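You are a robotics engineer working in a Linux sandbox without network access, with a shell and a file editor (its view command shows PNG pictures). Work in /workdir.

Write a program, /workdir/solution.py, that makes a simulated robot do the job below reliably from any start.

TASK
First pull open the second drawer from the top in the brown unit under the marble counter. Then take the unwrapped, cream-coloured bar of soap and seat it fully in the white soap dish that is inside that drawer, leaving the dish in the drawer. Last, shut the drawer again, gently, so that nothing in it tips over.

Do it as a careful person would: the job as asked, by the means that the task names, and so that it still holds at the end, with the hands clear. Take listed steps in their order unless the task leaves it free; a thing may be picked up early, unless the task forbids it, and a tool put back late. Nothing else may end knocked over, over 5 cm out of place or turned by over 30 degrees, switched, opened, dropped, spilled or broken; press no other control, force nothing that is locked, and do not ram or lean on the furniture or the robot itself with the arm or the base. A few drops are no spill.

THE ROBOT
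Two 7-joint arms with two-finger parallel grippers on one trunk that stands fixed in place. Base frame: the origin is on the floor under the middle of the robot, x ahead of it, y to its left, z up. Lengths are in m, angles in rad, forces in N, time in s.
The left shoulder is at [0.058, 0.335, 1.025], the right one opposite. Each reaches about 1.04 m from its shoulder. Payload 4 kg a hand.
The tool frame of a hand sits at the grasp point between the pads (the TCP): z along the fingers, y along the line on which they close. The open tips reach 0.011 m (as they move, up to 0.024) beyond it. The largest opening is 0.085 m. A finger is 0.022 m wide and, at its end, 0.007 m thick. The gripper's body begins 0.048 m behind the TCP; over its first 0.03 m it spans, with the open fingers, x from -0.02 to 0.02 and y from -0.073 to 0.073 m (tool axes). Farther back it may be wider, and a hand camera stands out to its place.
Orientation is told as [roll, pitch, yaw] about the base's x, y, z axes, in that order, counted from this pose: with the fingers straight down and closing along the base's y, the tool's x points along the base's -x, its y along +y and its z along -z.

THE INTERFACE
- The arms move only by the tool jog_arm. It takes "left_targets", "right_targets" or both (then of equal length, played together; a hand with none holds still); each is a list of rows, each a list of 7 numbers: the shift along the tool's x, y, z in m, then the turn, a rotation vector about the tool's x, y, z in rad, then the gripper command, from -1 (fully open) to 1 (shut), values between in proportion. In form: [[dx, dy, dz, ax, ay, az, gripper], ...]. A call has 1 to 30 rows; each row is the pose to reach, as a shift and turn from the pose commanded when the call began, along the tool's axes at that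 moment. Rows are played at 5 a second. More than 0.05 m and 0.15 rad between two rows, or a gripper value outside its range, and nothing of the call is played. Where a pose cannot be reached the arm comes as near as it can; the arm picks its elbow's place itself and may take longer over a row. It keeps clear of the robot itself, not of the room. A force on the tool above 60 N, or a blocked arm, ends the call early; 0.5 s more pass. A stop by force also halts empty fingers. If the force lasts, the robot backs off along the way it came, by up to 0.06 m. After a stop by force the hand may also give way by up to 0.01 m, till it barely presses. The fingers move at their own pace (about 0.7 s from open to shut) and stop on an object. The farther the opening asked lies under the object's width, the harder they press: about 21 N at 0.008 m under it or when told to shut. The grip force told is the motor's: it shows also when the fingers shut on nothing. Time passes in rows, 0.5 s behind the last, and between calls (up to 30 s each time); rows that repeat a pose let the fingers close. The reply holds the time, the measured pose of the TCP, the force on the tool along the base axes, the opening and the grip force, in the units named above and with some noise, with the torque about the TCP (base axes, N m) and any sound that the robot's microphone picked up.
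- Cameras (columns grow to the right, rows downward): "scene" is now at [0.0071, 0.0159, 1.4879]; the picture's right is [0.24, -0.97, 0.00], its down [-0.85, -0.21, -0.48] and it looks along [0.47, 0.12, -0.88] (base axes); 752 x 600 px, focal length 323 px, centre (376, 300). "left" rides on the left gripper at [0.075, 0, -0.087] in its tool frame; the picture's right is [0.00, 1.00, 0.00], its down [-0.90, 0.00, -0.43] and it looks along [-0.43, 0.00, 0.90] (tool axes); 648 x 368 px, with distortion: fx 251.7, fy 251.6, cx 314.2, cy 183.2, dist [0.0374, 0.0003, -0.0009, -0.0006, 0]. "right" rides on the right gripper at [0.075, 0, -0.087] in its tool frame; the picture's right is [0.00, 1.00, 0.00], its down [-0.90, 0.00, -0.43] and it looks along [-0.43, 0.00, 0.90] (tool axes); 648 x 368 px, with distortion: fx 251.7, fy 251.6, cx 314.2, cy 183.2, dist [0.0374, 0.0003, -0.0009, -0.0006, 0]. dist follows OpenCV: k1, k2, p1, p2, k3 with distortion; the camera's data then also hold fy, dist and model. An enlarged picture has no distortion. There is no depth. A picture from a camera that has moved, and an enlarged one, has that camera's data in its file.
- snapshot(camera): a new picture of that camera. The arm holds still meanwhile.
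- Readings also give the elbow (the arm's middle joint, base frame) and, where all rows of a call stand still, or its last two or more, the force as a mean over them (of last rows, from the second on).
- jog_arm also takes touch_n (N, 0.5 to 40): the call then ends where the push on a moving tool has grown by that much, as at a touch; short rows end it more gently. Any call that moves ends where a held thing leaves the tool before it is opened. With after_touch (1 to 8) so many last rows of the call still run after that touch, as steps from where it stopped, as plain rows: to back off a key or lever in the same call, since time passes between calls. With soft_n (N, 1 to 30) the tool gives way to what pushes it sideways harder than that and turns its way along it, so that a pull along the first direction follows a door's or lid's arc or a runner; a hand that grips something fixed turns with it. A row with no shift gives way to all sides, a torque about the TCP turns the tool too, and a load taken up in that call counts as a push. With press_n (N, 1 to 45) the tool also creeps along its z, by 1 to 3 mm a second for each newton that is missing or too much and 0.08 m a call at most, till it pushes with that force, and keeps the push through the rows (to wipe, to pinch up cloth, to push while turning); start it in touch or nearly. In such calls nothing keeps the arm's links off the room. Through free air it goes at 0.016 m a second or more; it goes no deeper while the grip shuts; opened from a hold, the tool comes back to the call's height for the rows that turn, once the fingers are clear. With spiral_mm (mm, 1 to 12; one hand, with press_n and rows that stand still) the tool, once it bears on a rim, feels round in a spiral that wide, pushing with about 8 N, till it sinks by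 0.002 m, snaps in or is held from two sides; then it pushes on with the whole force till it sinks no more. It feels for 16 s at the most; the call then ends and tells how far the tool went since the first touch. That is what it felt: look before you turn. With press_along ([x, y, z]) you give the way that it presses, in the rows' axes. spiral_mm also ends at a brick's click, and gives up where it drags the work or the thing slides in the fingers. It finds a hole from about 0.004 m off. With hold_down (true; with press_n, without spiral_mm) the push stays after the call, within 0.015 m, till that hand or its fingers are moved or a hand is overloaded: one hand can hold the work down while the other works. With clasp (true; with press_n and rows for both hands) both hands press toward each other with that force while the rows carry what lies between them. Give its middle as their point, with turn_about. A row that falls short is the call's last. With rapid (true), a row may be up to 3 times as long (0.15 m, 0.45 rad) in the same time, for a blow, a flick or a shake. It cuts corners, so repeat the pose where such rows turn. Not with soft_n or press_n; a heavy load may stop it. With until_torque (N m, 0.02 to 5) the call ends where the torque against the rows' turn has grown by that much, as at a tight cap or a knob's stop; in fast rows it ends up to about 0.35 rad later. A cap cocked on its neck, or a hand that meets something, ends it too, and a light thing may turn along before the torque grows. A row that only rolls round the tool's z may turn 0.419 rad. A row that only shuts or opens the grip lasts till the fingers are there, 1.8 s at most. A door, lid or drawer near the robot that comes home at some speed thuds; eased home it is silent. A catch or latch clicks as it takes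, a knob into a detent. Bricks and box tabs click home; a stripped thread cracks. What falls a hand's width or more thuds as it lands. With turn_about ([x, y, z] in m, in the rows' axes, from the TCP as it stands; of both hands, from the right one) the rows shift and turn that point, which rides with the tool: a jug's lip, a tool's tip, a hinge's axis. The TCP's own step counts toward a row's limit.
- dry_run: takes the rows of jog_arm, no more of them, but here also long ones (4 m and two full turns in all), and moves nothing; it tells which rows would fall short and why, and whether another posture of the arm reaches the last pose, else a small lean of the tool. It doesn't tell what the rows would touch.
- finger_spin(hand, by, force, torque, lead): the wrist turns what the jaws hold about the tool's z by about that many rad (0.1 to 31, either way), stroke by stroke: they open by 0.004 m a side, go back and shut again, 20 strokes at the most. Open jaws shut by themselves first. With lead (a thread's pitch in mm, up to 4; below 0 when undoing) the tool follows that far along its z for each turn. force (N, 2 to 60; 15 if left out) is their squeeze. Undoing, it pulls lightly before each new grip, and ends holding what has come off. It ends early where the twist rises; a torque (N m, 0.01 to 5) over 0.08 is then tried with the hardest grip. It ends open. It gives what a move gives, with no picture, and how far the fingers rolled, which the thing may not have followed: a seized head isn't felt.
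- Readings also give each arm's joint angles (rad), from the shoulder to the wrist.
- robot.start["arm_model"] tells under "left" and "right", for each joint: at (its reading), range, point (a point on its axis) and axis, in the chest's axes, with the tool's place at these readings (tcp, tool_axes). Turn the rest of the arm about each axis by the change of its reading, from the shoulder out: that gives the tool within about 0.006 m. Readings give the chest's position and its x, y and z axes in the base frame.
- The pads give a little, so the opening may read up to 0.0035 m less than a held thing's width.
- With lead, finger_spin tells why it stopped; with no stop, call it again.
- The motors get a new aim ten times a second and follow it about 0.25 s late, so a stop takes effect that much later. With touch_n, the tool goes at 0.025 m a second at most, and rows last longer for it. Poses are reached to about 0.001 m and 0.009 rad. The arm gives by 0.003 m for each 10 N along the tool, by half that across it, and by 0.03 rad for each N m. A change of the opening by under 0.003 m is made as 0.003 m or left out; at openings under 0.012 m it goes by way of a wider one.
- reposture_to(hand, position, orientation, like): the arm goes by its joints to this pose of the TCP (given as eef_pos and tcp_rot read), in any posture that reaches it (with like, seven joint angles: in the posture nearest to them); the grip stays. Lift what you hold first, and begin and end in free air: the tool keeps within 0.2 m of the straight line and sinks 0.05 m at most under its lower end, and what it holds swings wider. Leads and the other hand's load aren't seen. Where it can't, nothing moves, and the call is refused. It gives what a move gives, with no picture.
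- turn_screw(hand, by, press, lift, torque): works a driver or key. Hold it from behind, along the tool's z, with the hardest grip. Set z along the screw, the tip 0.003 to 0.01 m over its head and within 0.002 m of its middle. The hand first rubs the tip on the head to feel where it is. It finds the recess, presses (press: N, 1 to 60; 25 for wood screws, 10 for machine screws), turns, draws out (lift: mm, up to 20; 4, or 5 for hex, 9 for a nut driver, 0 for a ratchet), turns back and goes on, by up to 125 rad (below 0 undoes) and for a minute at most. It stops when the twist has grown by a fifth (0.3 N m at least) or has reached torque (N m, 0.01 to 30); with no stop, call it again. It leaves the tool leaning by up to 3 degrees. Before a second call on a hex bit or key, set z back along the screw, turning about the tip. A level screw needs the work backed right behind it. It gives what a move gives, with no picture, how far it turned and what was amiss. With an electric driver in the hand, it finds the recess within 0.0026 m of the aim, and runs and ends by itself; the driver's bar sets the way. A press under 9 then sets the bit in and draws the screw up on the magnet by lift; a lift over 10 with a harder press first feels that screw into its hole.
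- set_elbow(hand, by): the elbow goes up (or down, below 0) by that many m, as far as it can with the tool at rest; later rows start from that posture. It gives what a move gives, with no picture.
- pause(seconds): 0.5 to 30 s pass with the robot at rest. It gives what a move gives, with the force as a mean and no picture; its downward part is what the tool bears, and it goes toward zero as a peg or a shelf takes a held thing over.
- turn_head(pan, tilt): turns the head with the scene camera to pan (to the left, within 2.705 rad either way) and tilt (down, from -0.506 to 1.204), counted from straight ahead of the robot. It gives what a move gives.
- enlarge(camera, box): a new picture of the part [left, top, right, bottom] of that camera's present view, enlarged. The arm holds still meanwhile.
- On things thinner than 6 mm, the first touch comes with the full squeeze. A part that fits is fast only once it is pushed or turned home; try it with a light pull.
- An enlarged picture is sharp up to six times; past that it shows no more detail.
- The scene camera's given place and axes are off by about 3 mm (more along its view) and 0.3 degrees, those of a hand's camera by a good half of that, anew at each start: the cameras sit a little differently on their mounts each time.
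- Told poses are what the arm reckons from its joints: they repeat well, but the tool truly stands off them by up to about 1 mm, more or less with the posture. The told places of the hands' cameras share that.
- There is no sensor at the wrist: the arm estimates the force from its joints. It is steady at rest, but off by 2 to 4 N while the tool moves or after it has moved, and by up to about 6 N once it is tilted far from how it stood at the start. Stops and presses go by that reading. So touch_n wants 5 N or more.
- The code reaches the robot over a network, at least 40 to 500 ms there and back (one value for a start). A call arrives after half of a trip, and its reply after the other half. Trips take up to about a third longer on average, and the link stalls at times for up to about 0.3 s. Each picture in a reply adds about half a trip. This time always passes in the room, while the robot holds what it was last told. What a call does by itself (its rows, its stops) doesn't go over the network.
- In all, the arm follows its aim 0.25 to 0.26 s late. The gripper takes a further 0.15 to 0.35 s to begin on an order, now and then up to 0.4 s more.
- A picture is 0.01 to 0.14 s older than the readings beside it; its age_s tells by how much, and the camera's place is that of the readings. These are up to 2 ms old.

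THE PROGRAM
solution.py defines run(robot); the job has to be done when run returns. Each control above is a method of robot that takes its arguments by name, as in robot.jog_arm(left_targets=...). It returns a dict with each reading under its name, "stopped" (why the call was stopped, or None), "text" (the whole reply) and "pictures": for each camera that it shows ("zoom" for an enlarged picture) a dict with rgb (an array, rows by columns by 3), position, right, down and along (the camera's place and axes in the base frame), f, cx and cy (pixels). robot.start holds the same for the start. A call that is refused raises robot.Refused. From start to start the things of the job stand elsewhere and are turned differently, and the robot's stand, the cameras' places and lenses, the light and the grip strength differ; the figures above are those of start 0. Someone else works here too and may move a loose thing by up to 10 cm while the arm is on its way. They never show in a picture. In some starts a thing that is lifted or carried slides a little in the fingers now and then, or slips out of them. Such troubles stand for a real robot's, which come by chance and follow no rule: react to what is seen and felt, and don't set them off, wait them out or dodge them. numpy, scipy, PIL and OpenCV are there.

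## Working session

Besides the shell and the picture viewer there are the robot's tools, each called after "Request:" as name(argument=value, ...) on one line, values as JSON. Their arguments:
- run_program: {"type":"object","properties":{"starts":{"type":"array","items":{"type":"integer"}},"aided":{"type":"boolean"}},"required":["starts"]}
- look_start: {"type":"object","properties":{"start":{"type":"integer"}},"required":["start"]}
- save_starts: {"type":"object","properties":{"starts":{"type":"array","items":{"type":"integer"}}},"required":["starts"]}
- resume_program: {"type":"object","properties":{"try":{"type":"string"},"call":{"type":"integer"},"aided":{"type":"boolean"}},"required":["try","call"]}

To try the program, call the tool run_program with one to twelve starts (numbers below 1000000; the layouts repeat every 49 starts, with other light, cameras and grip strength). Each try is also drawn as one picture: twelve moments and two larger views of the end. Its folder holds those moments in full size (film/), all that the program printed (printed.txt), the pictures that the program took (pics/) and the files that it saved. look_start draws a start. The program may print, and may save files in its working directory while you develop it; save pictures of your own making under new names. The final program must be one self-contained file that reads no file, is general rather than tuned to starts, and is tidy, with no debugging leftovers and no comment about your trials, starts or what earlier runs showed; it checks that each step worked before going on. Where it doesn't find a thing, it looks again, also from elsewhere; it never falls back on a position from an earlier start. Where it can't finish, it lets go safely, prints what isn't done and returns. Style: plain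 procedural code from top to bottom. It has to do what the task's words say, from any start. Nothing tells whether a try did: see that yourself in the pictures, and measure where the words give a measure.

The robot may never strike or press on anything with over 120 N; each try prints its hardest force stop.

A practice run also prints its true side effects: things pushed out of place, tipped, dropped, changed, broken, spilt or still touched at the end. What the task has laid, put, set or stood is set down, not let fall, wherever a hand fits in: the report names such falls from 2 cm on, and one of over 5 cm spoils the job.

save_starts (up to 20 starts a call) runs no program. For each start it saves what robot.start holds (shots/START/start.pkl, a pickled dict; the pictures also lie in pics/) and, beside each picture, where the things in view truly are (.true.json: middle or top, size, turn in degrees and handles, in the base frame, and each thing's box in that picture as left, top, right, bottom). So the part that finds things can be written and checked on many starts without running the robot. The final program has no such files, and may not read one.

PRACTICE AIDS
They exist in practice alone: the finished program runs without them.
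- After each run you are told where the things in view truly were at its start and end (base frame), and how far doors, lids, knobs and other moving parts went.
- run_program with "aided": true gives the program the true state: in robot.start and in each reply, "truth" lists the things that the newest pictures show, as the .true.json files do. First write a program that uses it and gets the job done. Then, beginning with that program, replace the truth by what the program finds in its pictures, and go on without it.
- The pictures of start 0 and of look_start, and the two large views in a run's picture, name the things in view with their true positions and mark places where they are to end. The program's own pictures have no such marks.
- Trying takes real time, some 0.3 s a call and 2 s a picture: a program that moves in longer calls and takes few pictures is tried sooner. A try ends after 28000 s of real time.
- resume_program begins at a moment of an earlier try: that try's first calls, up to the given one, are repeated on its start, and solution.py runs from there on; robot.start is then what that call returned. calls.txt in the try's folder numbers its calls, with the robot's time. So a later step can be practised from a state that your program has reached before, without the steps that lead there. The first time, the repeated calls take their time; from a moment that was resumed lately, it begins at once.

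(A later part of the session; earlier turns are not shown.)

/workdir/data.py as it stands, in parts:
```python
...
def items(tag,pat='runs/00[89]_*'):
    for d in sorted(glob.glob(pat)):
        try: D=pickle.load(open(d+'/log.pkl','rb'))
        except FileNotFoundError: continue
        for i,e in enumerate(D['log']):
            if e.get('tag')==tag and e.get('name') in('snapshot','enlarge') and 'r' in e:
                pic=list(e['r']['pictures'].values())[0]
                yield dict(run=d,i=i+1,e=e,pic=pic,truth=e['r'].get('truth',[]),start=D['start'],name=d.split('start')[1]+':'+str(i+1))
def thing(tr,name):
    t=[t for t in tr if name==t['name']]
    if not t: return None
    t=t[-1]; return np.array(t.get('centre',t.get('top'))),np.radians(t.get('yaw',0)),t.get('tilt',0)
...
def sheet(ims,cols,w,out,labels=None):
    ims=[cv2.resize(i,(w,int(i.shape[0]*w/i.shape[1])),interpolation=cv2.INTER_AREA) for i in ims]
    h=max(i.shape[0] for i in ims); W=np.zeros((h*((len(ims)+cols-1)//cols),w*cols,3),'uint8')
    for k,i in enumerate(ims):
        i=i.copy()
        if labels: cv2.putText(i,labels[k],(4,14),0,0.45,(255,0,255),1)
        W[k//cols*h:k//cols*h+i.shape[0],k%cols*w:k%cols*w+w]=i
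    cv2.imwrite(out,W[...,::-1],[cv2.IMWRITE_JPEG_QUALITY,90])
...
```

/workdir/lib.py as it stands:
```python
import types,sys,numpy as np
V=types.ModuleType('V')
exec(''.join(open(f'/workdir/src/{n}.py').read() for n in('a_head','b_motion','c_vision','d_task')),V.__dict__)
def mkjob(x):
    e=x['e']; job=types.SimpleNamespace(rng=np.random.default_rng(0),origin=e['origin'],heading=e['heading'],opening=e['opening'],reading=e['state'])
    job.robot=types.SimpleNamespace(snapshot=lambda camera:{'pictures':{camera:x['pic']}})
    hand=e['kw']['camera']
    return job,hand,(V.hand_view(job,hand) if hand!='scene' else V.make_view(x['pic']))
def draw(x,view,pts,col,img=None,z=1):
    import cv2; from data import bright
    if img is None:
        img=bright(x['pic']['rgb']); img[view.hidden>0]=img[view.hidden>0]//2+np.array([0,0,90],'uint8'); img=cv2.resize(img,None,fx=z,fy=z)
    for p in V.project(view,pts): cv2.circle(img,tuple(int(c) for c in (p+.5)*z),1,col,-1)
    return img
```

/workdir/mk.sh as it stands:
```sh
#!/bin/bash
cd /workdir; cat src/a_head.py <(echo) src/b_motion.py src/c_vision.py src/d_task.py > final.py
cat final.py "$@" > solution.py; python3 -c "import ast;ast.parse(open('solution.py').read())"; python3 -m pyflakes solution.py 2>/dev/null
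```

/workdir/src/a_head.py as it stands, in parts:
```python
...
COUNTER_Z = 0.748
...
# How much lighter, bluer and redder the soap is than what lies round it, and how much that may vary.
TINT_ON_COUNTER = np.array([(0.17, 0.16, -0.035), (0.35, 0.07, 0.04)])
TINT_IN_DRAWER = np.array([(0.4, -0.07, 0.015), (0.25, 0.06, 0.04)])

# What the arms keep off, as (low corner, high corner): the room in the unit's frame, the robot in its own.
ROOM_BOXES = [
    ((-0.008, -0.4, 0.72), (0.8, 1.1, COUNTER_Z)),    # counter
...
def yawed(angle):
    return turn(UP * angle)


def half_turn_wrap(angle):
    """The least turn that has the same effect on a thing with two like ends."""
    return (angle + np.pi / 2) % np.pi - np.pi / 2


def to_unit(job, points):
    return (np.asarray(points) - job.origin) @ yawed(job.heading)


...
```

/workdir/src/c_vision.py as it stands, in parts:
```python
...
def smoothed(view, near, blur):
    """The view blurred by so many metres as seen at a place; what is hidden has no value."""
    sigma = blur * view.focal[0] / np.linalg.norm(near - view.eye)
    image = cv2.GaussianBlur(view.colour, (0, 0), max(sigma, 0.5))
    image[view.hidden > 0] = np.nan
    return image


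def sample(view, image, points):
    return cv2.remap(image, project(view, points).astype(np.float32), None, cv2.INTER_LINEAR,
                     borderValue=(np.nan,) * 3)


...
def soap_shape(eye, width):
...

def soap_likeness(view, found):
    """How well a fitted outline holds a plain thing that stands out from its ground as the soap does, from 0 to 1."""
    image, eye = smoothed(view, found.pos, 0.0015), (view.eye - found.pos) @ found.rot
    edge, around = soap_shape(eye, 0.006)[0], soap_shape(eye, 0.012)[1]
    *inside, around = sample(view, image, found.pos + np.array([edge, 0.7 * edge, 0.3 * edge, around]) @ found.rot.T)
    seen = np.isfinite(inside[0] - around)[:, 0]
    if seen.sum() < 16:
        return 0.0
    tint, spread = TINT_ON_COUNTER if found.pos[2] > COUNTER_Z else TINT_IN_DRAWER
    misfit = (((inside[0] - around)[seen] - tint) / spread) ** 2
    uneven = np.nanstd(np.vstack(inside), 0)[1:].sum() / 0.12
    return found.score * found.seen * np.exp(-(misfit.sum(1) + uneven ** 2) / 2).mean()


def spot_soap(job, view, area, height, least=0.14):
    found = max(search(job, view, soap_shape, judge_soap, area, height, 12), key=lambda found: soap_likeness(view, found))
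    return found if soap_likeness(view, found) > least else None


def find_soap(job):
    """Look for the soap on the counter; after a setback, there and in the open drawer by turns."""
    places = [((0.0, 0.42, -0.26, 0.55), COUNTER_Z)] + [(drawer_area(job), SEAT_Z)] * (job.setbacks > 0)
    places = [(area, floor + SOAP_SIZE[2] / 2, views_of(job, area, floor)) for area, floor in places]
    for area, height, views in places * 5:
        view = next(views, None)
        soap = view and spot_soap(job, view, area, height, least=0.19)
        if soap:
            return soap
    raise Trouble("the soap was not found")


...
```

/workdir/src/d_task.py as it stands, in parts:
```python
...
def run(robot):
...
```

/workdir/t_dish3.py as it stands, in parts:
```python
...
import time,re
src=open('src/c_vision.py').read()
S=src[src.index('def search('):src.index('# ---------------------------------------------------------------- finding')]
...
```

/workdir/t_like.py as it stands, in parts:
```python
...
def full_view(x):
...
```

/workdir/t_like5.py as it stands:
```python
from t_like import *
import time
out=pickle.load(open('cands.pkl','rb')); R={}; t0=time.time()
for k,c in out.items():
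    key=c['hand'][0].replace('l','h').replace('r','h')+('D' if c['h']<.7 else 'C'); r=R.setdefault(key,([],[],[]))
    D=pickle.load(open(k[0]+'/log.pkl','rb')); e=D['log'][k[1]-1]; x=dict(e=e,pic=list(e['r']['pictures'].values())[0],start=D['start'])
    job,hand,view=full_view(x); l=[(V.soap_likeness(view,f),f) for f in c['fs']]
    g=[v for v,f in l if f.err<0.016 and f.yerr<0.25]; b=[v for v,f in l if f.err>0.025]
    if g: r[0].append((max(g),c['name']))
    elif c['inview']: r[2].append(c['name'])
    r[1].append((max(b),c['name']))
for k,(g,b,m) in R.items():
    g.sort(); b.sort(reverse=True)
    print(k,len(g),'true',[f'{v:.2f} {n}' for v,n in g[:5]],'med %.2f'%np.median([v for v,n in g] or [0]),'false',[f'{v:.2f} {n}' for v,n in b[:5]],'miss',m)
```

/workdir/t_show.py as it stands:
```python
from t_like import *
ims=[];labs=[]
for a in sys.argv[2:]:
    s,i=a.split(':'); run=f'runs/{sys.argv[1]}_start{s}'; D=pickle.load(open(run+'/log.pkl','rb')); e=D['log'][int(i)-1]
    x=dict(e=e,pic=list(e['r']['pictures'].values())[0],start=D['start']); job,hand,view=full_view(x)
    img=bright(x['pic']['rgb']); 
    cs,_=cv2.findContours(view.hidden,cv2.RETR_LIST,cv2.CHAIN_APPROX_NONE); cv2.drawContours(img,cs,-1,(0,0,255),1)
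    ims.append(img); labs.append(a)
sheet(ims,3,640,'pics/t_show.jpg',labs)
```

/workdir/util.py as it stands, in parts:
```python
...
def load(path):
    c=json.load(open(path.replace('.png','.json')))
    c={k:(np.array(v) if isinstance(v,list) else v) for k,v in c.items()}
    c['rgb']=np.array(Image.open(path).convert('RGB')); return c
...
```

```bash
cd /workdir; python3 - <<'E'
p='src/a_head.py'; s=open(p).read()
old=s[s.index("TINT_ON_COUNTER"):s.index("# What the arms keep off")]
s=s.replace(old,'''TINT_ON_COUNTER = np.array([(0.17, 0.16, -0.035), (0.35, 0.07, 0.04)])
TINT_IN_DISH = np.array([(0.4, -0.07, 0.015), (0.25, 0.06, 0.04)])
TINT_ON_DRAWER_FLOOR = np.array([(0.0, -0.1, 0.025), (0.2, 0.05, 0.03)])

''')
open(p,'w').write(s)
p='src/c_vision.py'; s=open(p).read()
old=s[s.index("def soap_likeness("):s.index("def spot_soap(")]
new='''def soap_likeness(view, found):
    """How well a fitted outline holds a plain, smooth thing with the soap's tint against its ground, from 0 to 1."""
    image, eye = smoothed(view, found.pos, 0.0015), (view.eye - found.pos) @ found.rot
    edge, around = soap_shape(eye, 0.006)[0], soap_shape(eye, 0.012)[1]
    rings = found.pos + np.array([around, edge, 0.7 * edge, 0.3 * edge]) @ found.rot.T
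    colours = sample(view, image, rings)
    steps = (colours[1] - colours[0])[np.isfinite(colours[1] - colours[0])[:, 0]]
    if len(steps) < 16 or np.isnan(colours[2:]).all():
        return 0.0
    tints = [TINT_ON_COUNTER] if found.pos[2] > COUNTER_Z else [TINT_IN_DISH, TINT_ON_DRAWER_FLOOR]
    tinted = max(np.exp(-(((steps - tint) / spread) ** 2).sum(1) / 2).mean() for tint, spread in tints)
    uneven = np.nanstd(colours[1:], (0, 1))[1:].sum() / 0.12
    fine_detail = sample(view, smoothed(view, found.pos, 0.001) - smoothed(view, found.pos, 0.002), rings[2:])
    rough = np.nanmean(np.abs(fine_detail[..., 0])) / 0.018
    return found.score * found.seen * tinted * np.exp(-uneven ** 2 / 2) / (1 + rough ** 4)


'''
s=s.replace(old,new); open(p,'w').write(s)
E
sed -i 's/for k,c in out.items():/for k,c in out.items():\n    if "019s24" in c["name"]: continue/; s/for f in c\[.fs.\]\]/for f in c["fs"] if f.score*f.seen>0.3]/; s/max(b),c/max(b+[0]),c/' t_like5.py; time python3 t_like5.py
```

```text
sC 35 true ['0.24 009s26:34', '0.25 014s26:39', '0.26 014s26:41', '0.26 009s26:19', '0.27 014s26:49'] med 0.51 false ['0.20 009s2:19', '0.18 019s25:159', '0.18 019s25:67', '0.17 019s25:162', '0.17 019s30:62'] miss ['019s28:35', '019s30:35']
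hC 36 true ['0.27 014s0:22', '0.27 008s0:22', '0.28 019s28:46', '0.29 019s35:23', '0.29 019s29:22'] med 0.36 false ['0.10 019s35:21', '0.09 019s29:20', '0.09 009s22:22', '0.08 009s2:69', '0.08 009s2:22'] miss []
hD 56 true ['0.00 019s25:95', '0.02 019s25:71', '0.20 019s28:72', '0.21 019s28:74', '0.22 008s0:36'] med 0.30 false ['0.17 019s25:157', '0.10 019s35:56', '0.10 019s25:140', '0.10 019s25:63', '0.09 019s25:72'] miss ['019s25:157', '019s25:64', '019s25:72', '019s25:74', '019s25:96', '019s25:98', '019s25:124', '019s25:126', '019s25:140', '019s25:63', '019s25:123', '019s25:139']
sD 31 true ['0.26 019s30:78', '0.29 019s30:69', '0.30 019s35:52', '0.30 019s30:75', '0.31 019s29:75'] med 0.37 false ['0.13 019s25:106', '0.12 019s25:108', '0.12 014s26:42', '0.11 014s26:40', '0.11 019s25:59'] miss ['019s25:68', '019s25:78', '019s25:102', '019s25:116', '019s25:130', '019s25:144', '019s35:63', '019s35:66', '019s35:78', '019s35:81', '019s35:89', '019s35:93', '019s35:102', '019s35:114', '019s35:118', '019s35:128', '019s35:132']
real	0m35.319s
user	0m33.720s
sys	0m1.784s
```

```bash
cd /workdir; cat > t_fp.py <<'E'
from t_like import *
out=pickle.load(open('cands.pkl','rb')); ims=[];labs=[]
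for k,c in out.items():
    if c['name'] not in sys.argv[1:]: continue
    D=pickle.load(open(k[0]+'/log.pkl','rb')); e=D['log'][k[1]-1]; x=dict(e=e,pic=list(e['r']['pictures'].values())[0],start=D['start'])
    job,hand,view=full_view(x); l=sorted([(V.soap_likeness(view,f),f) for f in c['fs']],key=lambda v:-v[0]); img=None
    for v,f in l[:3]:
        img=draw(x,view,f.pos+V.soap_shape((view.eye-f.pos)@f.rot,0.002)[1]@f.rot.T,(255,0,0) if f.err>0.025 else (0,255,0),img)
    print(c['name'],[(round(v,2),round(f.score,2),round(f.err,3),V.to_unit(job,f.pos)[:2].round(2).tolist()) for v,f in l[:3]])
    ims.append(img); labs.append(c['name'])
sheet(ims,3,620,'pics/t_show.jpg',labs)
E
python3 t_fp.py 009s2:19 019s25:159 019s30:62 009s26:34 019s25:68 019s28:35 | sed 's/np.float..//g'
```

```text
009s2:19 [((0.53), (0.86), (0.011), [0.21, -0.06]), ((0.46), (0.81), (0.009), [0.2, -0.06]), ((0.2), (0.67), (0.028), [0.22, -0.07])]
009s26:34 [((0.24), (0.88), (0.007), [0.21, -0.06]), ((0.23), (0.76), (0.01), [0.2, -0.06]), ((0.06), (0.64), (0.023), [0.23, -0.08])]
019s25:68 [((0.05), (0.68), (0.123), [-0.21, 0.06]), ((0.04), (0.78), (0.09), [-0.22, 0.01]), ((0.04), (0.57), (0.294), [-0.24, 0.23])]
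019s25:159 [((0.18), (0.48), (0.782), [0.41, 0.44]), ((0.14), (0.49), (0.77), [0.35, 0.49]), ((0.1), (0.48), (0.779), [0.33, 0.52])]
019s28:35 [((0.01), (0.58), (0.401), [0.29, -0.15]), ((0.01), (0.55), (0.516), [0.34, -0.25]), ((0.01), (0.61), (0.515), [0.37, -0.24])]
019s30:62 [((0.17), (0.5), (0.734), [0.36, 0.47]), ((0.16), (0.5), (0.732), [0.35, 0.48]), ((0.14), (0.5), (0.76), [0.42, 0.44])]
```

View /workdir/pics/t_show.jpg

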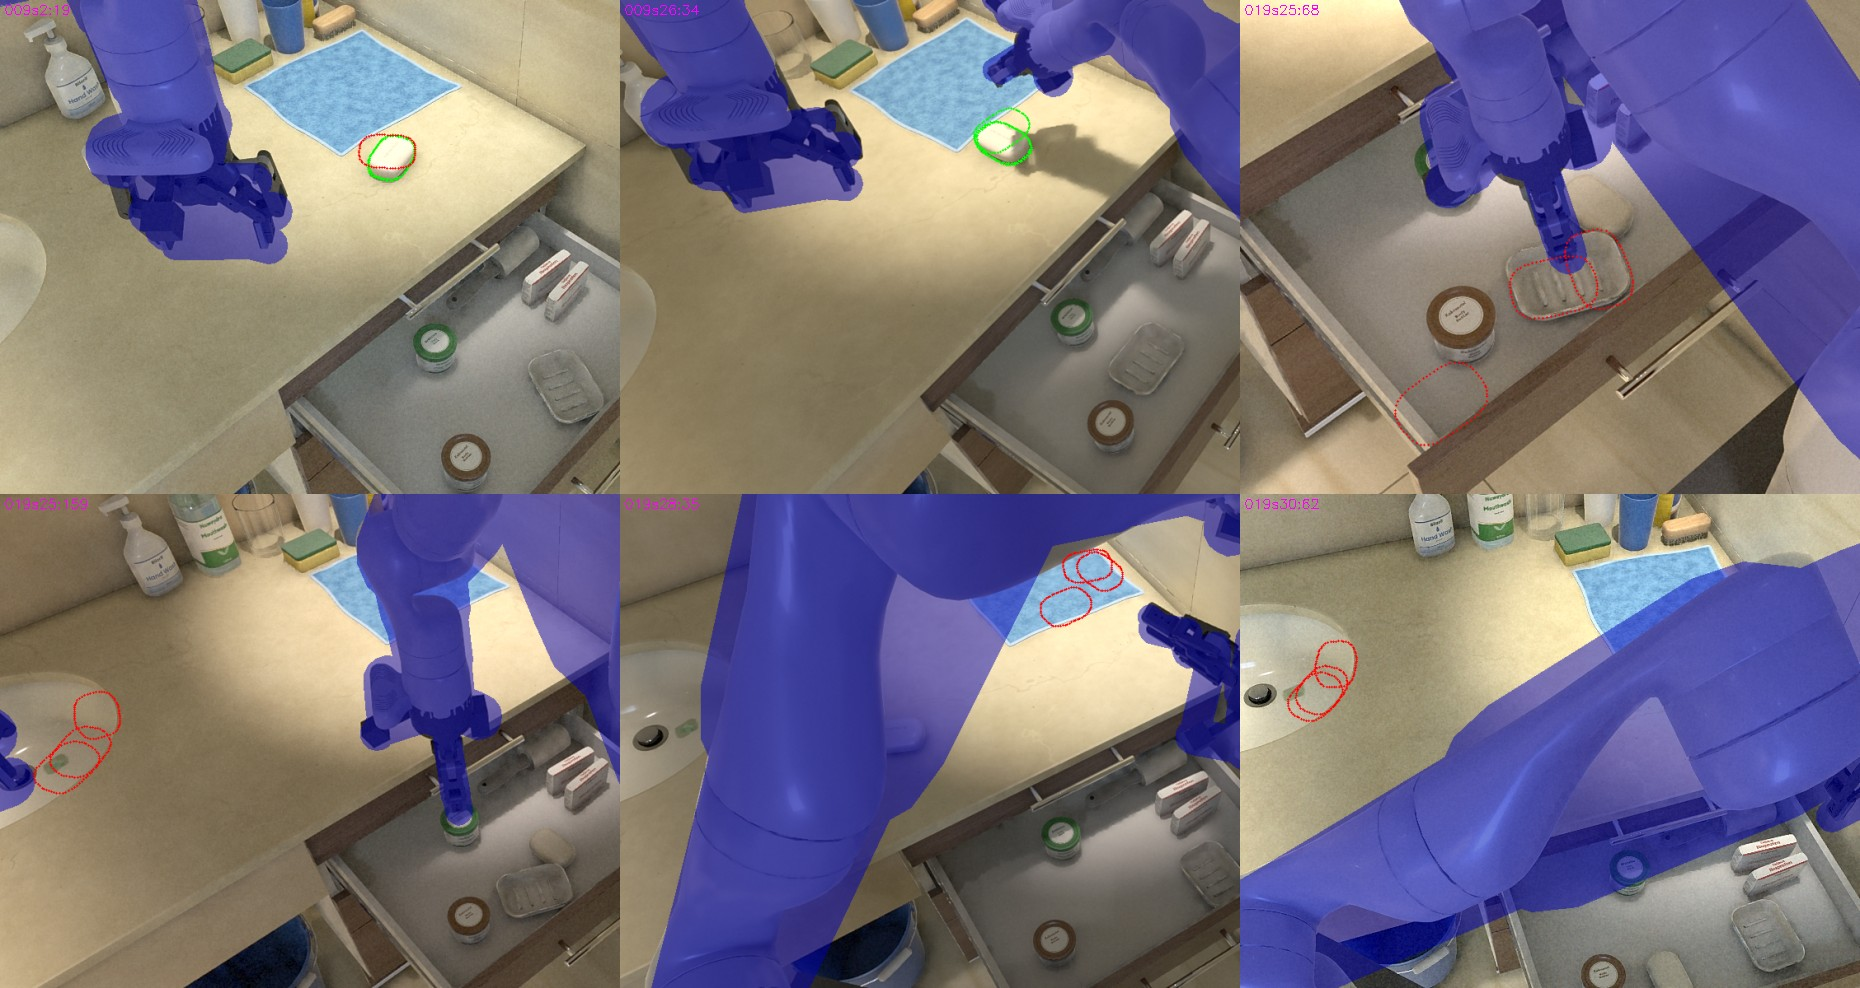

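```bash
cd /workdir; sed -i 's/return found.score \* found.seen \* tinted/return found.score ** 2 * found.seen * tinted/' src/c_vision.py; sed -i 's/if f.err>0.025\]/if f.err>0.035]/; s/,.miss.,m)/)/' t_like5.py; python3 t_like5.py; python3 showlog.py 41-75 runs/019_start29 | cut -c1-200 | head -0; python3 - <<'E'
import sys; sys.path.insert(0,'/workdir')
from t_like import *
for run in('runs/019_start29','runs/019_start28','runs/019_start35'):
  D=pickle.load(open(run+'/log.pkl','rb'))
  for i,e in enumerate(D['log']):
    if e['tag']=='see_seated' and 'r' in e:
        T=e['r']['truth']; s=thing(T,'bar of soap'); d=thing(T,'soap dish')
        print(run[-2:],i+1,((s[0]-d[0])@V.yawed(d[1])*1000).round(),round(np.degrees(V.half_turn_wrap(s[1]-d[1]))),s[2],e['notes'])
E
```

```text
sC 35 true ['0.21 009s26:34', '0.22 014s26:39', '0.22 014s26:41', '0.23 009s26:19', '0.24 014s26:49'] med 0.45 false ['0.09 019s25:159', '0.09 019s25:162', '0.09 019s30:71', '0.09 019s30:62', '0.09 019s30:65']
hC 36 true ['0.18 009s2:35', '0.20 009s2:47', '0.21 008s0:22', '0.21 014s0:22', '0.22 019s28:46'] med 0.28 false ['0.05 019s29:20', '0.04 009s22:22', '0.04 009s22:41', '0.04 009s2:69', '0.04 009s2:22']
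hD 56 true ['0.00 019s25:95', '0.01 019s25:71', '0.14 019s28:74', '0.15 019s28:72', '0.15 019s35:59'] med 0.24 false ['0.10 019s25:157', '0.07 019s25:140', '0.05 019s25:88', '0.05 019s25:72', '0.05 019s25:124']
sD 31 true ['0.20 019s30:78', '0.22 019s35:52', '0.24 019s30:69', '0.25 019s30:75', '0.25 019s29:75'] med 0.30 false ['0.08 019s25:106', '0.08 014s26:42', '0.08 014s26:40', '0.08 019s25:108', '0.07 014s26:50']
29 47 [ -0. -12.  13.] 1 0 ['dish s0.81 v1.00 e[2, -1] -0d', 'soap s0.84 v1.00 e[1, 1] -2d L0.30', 'seated False']
29 72 [ 1. -9. 13.] 0 0 ['dish s0.81 v1.00 e[2, -1] -0d', 'soap s0.85 v1.00 e[2, -2] 2d L0.32', 'seated False']
29 79 [ 1. -9. 13.] 0 0 ['dish s0.72 v1.00 e[-1, -3] -0d', 'soap s0.84 v1.00 e[-3, -1] -1d L0.35', 'seated False']
29 98 [ -1. -10.  13.] 1 0 ['dish s0.79 v1.00 e[-1, -3] 1d', 'soap s0.82 v1.00 e[-1, -3] -0d L0.32', 'seated False']
29 109 [ -1. -10.  13.] 1 0 ['dish s0.83 v1.00 e[1, 0] 1d', 'soap s0.84 v1.00 e[2, 2] -0d L0.39', 'seated False']
29 128 [-12.   2.  13.] 0 0 ['dish s0.81 v1.00 e[1, 1] -1d', 'soap s0.84 v1.00 e[1, -2] 1d L0.48', 'seated False']
29 137 [-12.   2.  13.] 0 0 ['dish s0.78 v1.00 e[-2, -2] -1d', 'soap s0.83 v1.00 e[-3, 0] -3d L0.38', 'seated False']
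29 156 [ 7.  0. 13.] -1 0 ['dish s0.79 v1.00 e[-1, -2] -1d', 'soap s0.85 v1.00 e[-4, 0] -0d L0.37', 'seated True']
28 71 [ -2. -10.  13.] 4 0 ['dish s0.52 v1.00 e[6, 1] 0d', 'soap s0.79 v1.00 e[-2, 2] -3d L0.33', 'seated False']
28 90 [-1.  0. 13.] -1 0 ['dish s0.61 v1.00 e[6, 1] -0d', 'soap s0.81 v1.00 e[3, -1] 1d L0.29', 'seated True']
35 56 [28. -6. 19.] 12 16 ['dish s0.62 v1.00 e[1, 1] 1d', 'soap s0.70 v1.00 e[-6, -2] -1d L0.34', 'seated False']
35 70 [28. -6. 19.] 12 16 ['dish s0.57 v1.00 e[-1, 4] -3d', 'soap s0.80 v1.00 e[1, 4] -1d L0.32', 'seated False']
35 84 [28. -6. 19.] 12 16 ['dish s0.58 v1.00 e[-1, 3] 1d', 'soap s0.80 v1.00 e[0, 5] -6d L0.28', 'seated False']
35 97 [28. -6. 19.] 12 16 ['dish s0.67 v1.00 e[0, 2] 0d', 'soap s0.77 v1.00 e[0, -1] 6d L0.37', 'seated False']
35 109 [28. -6. 19.] 12 16 ['dish s0.63 v0.97 e[0, 2] -0d', 'soap s0.78 v1.00 e[1, 5] -7d L0.30', 'seated False']
35 123 [28. -6. 19.] 12 16 ['dish s0.67 v1.00 e[1, 2] 1d', 'soap s0.74 v1.00 e[0, -1] 5d L0.38', 'seated False']
35 137 [28. -6. 19.] 12 16 ['dish s0.68 v1.00 e[1, 2] 0d', 'soap s0.77 v1.00 e[1, 2] -2d L0.30', 'seated False']
35 156 [-1.  2. 13.] -1 0 ['dish s0.81 v1.00 e[1, 1] -0d', 'soap s0.82 v1.00 e[0, 3] -1d L0.25', 'seated True']
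```

```bash
cd /workdir; sed -i 's/least=0.14/least=0.11/; s/least=0.19/least=0.14/' src/c_vision.py; python3 showlog.py 55-76 runs/019_start35 | cut -c1-210; python3 showlog.py 145-156 runs/019_start35 | cut -c1-210; python3 t_show.py 019 29:29 29:57 29:35 29:60 35:59 35:73
```

```text
== runs/019_start35 cpu max 3.3
55 dry_r seat_soap>begin>can_follow   
56 snaps seat_soap>see_seated>hand_view   
57 snaps carry>pick_up>hand_view   
58 jog_a pick_up>glide>jog t101 l [0.486, 0.127, 0.623] F[-0.5, 1.6, -1.7] g0.0687 o0.344   
59 snaps carry>pick_up>hand_view   
60 jog_a pick_up>glide>jog t103 l [0.486, 0.128, 0.684] F[1.6, 0.3, -1.8] g0.0687 o0.344   
61 enlar find_dish>views_of>scene_view   
62 enlar find_soap>views_of>scene_view   
63 enlar find_soap>views_of>scene_view   
64 repos clear_view>make_way>travel t109 l [0.731, 0.226, 1.019] F[1.7, 2.1, -1.6] g0.0687 o0.344 q[ 0.53  0.58  0.76  1.54 -1.08  0.72 -0.81]   
65 enlar find_soap>views_of>scene_view   
66 enlar find_soap>views_of>scene_view   
67 repos seat_soap>begin>travel t118 l [0.599, 0.11, 0.799] F[1.0, -1.3, -0.5] g0.0687 o0.344 q[ 0.41  0.77  0.08  1.59 -0.22  0.56  0.  ]   
68 repos seat_soap>begin>travel t121 l [0.495, 0.123, 0.683] F[-0.2, 0.5, -1.0] g0.0687 o0.344 q[ 0.24  0.98 -0.32  1.72  0.54  0.53  0.99]   
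69 dry_r seat_soap>begin>can_follow   
70 snaps seat_soap>see_seated>hand_view   
71 snaps carry>pick_up>hand_view   
72 jog_a pick_up>glide>jog t126 l [0.482, 0.133, 0.623] F[-0.3, -0.4, -1.8] g0.0687 o0.344   
73 snaps carry>pick_up>hand_view   
74 jog_a pick_up>glide>jog t130 l [0.483, 0.13, 0.571] F[1.2, 1.0, 0.3] g0.0693 o0.344  stopped in row 8 (left hand): the force on the tool changed by as much as was asked; the commanded pose now li 
75 jog_a pick_up>glide>jog t131 l [0.481, 0.131, 0.683] F[-1.2, -0.1, -2.6] g0.0687 o0.344   
76 enlar find_dish>views_of>scene_view   
== runs/019_start35 cpu max 3.3
145 jog_a convey>glide>jog t258 r [0.507, 0.139, 0.808] F[1.2, -1.7, 0.0] g0.0537 o0.344   
146 jog_a convey>glide>jog t259 r [0.527, 0.147, 0.807] F[2.2, -2.4, -0.4] g0.0537 o0.344   
147 snaps put_in_dish>put_in_dish>hand_view   
148 jog_a convey>glide>jog t261 r [0.511, 0.149, 0.809] F[1.2, -1.0, 0.0] g0.0537 o0.344   
149 jog_a convey>glide>jog t263 r [0.509, 0.148, 0.643] F[1.1, -1.7, 1.2] g0.0537 o0.344   
150 snaps put_in_dish>put_in_dish>hand_view   
151 jog_a convey>glide>jog t264 r [0.511, 0.15, 0.588] F[0.8, -2.1, 0.8] g0.0537 o0.344   
152 jog_a lower>glide>jog t267 r [0.511, 0.15, 0.572] F[1.3, -1.2, 1.6] g0.054 o0.344  stopped in row 9 (right hand): the force on the tool changed by as much as was asked; the commanded pose now l 
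153 jog_a put_in_dish>let_go>set_fingers t268 r [0.511, 0.15, 0.572] F[0.9, -1.2, 1.4] g0.0645 o0.344   
154 jog_a let_go>glide>jog t270 r [0.511, 0.15, 0.611] F[2.2, -1.1, 1.6] g0.0645 o0.344   
155 jog_a let_go>glide>jog t271 r [0.511, 0.151, 0.693] F[1.5, -1.6, 3.0] g0.0852 o0.344   
156 snaps put_in_dish>see_seated>hand_view   Traceback (most recent call last):
  File "/workdir/t_show.py", line 5, in <module>
    x=dict(e=e,pic=list(e['r']['pictures'].values())[0],start=D['start']); job,hand,view=full_view(x)
                   ~~~~~~~~~~~~~~~~~~~~~~~~~~~~~~~~~^^^
IndexError: list index out of range
```

View /workdir/pics/t_show.jpg

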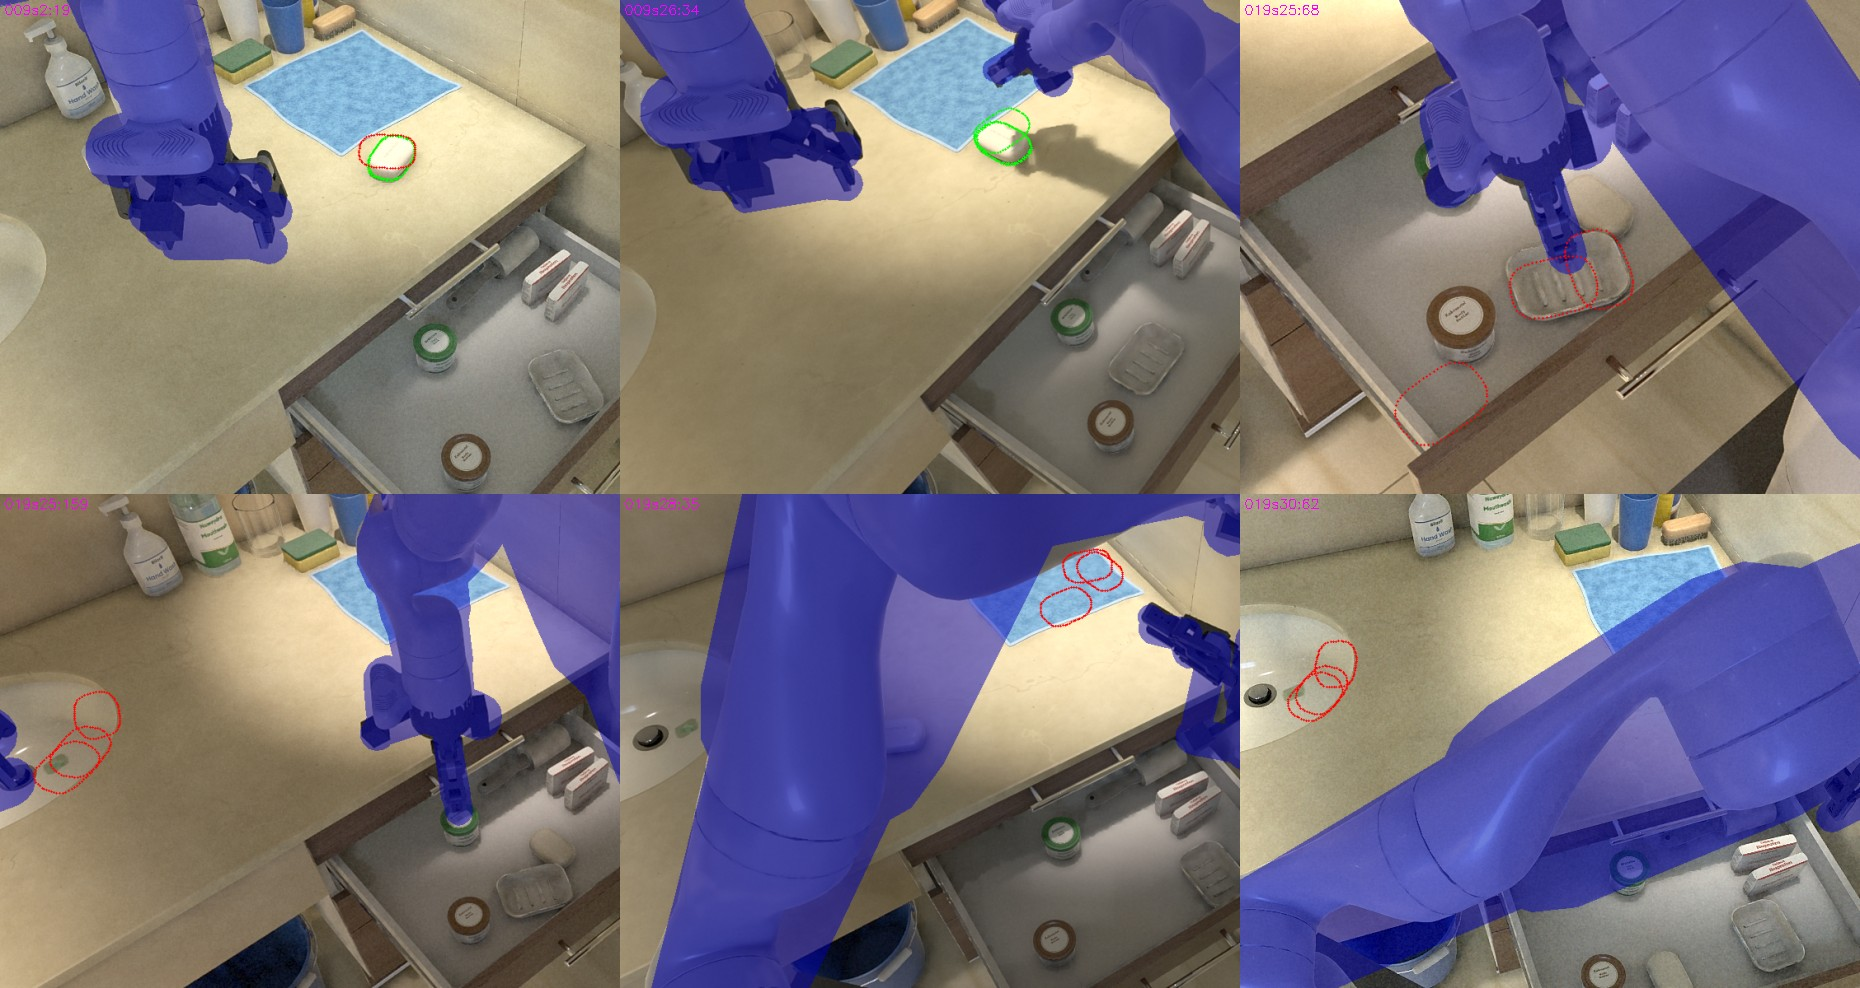

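```bash
cd /workdir; python3 t_show.py 019 29:29 29:57 29:63 29:32 29:60 29:66; python3 - <<'E'
import sys; sys.path.insert(0,'/workdir')
from t_like import *
D=pickle.load(open('runs/019_start29/log.pkl','rb'))
for i in(29,32,47,57,60,66):
    T=D['log'][i-1]['r']['truth']; print(i,thing(T,'soap dish'),D['log'][i-1]['state']['left_eef_pos'],D['log'][i-1]['state']['left_tcp_rot'])
E
```

```text
29 (array([0.643, 0.008, 0.542]), np.float64(1.2566370614359172), 0) [0.649, 0.02, 0.8074] [-0.003, -0.002, 1.25]
32 (array([0.643, 0.008, 0.542]), np.float64(1.2566370614359172), 0) [0.6441, 0.0052, 0.6437] [-0.002, -0.004, 1.257]
47 (array([0.643, 0.008, 0.542]), np.float64(1.2566370614359172), 0) [0.6565, 0.0006, 0.6828] [0.002, -0.002, -1.964]
57 (array([ 0.634, -0.009,  0.771]), np.float64(1.2566370614359172), 22) [0.6429, -0.0094, 0.8089] [-0.002, -0.004, -1.885]
60 (array([0.639, 0.006, 0.606]), np.float64(1.2740903539558606), 21) [0.6482, 0.0055, 0.6436] [0.0, 0.002, -1.876]
66 (array([0.64 , 0.008, 0.606]), np.float64(1.2740903539558606), 21) [0.6494, 0.007, 0.6437] [0.007, 0.0, -1.877]
```

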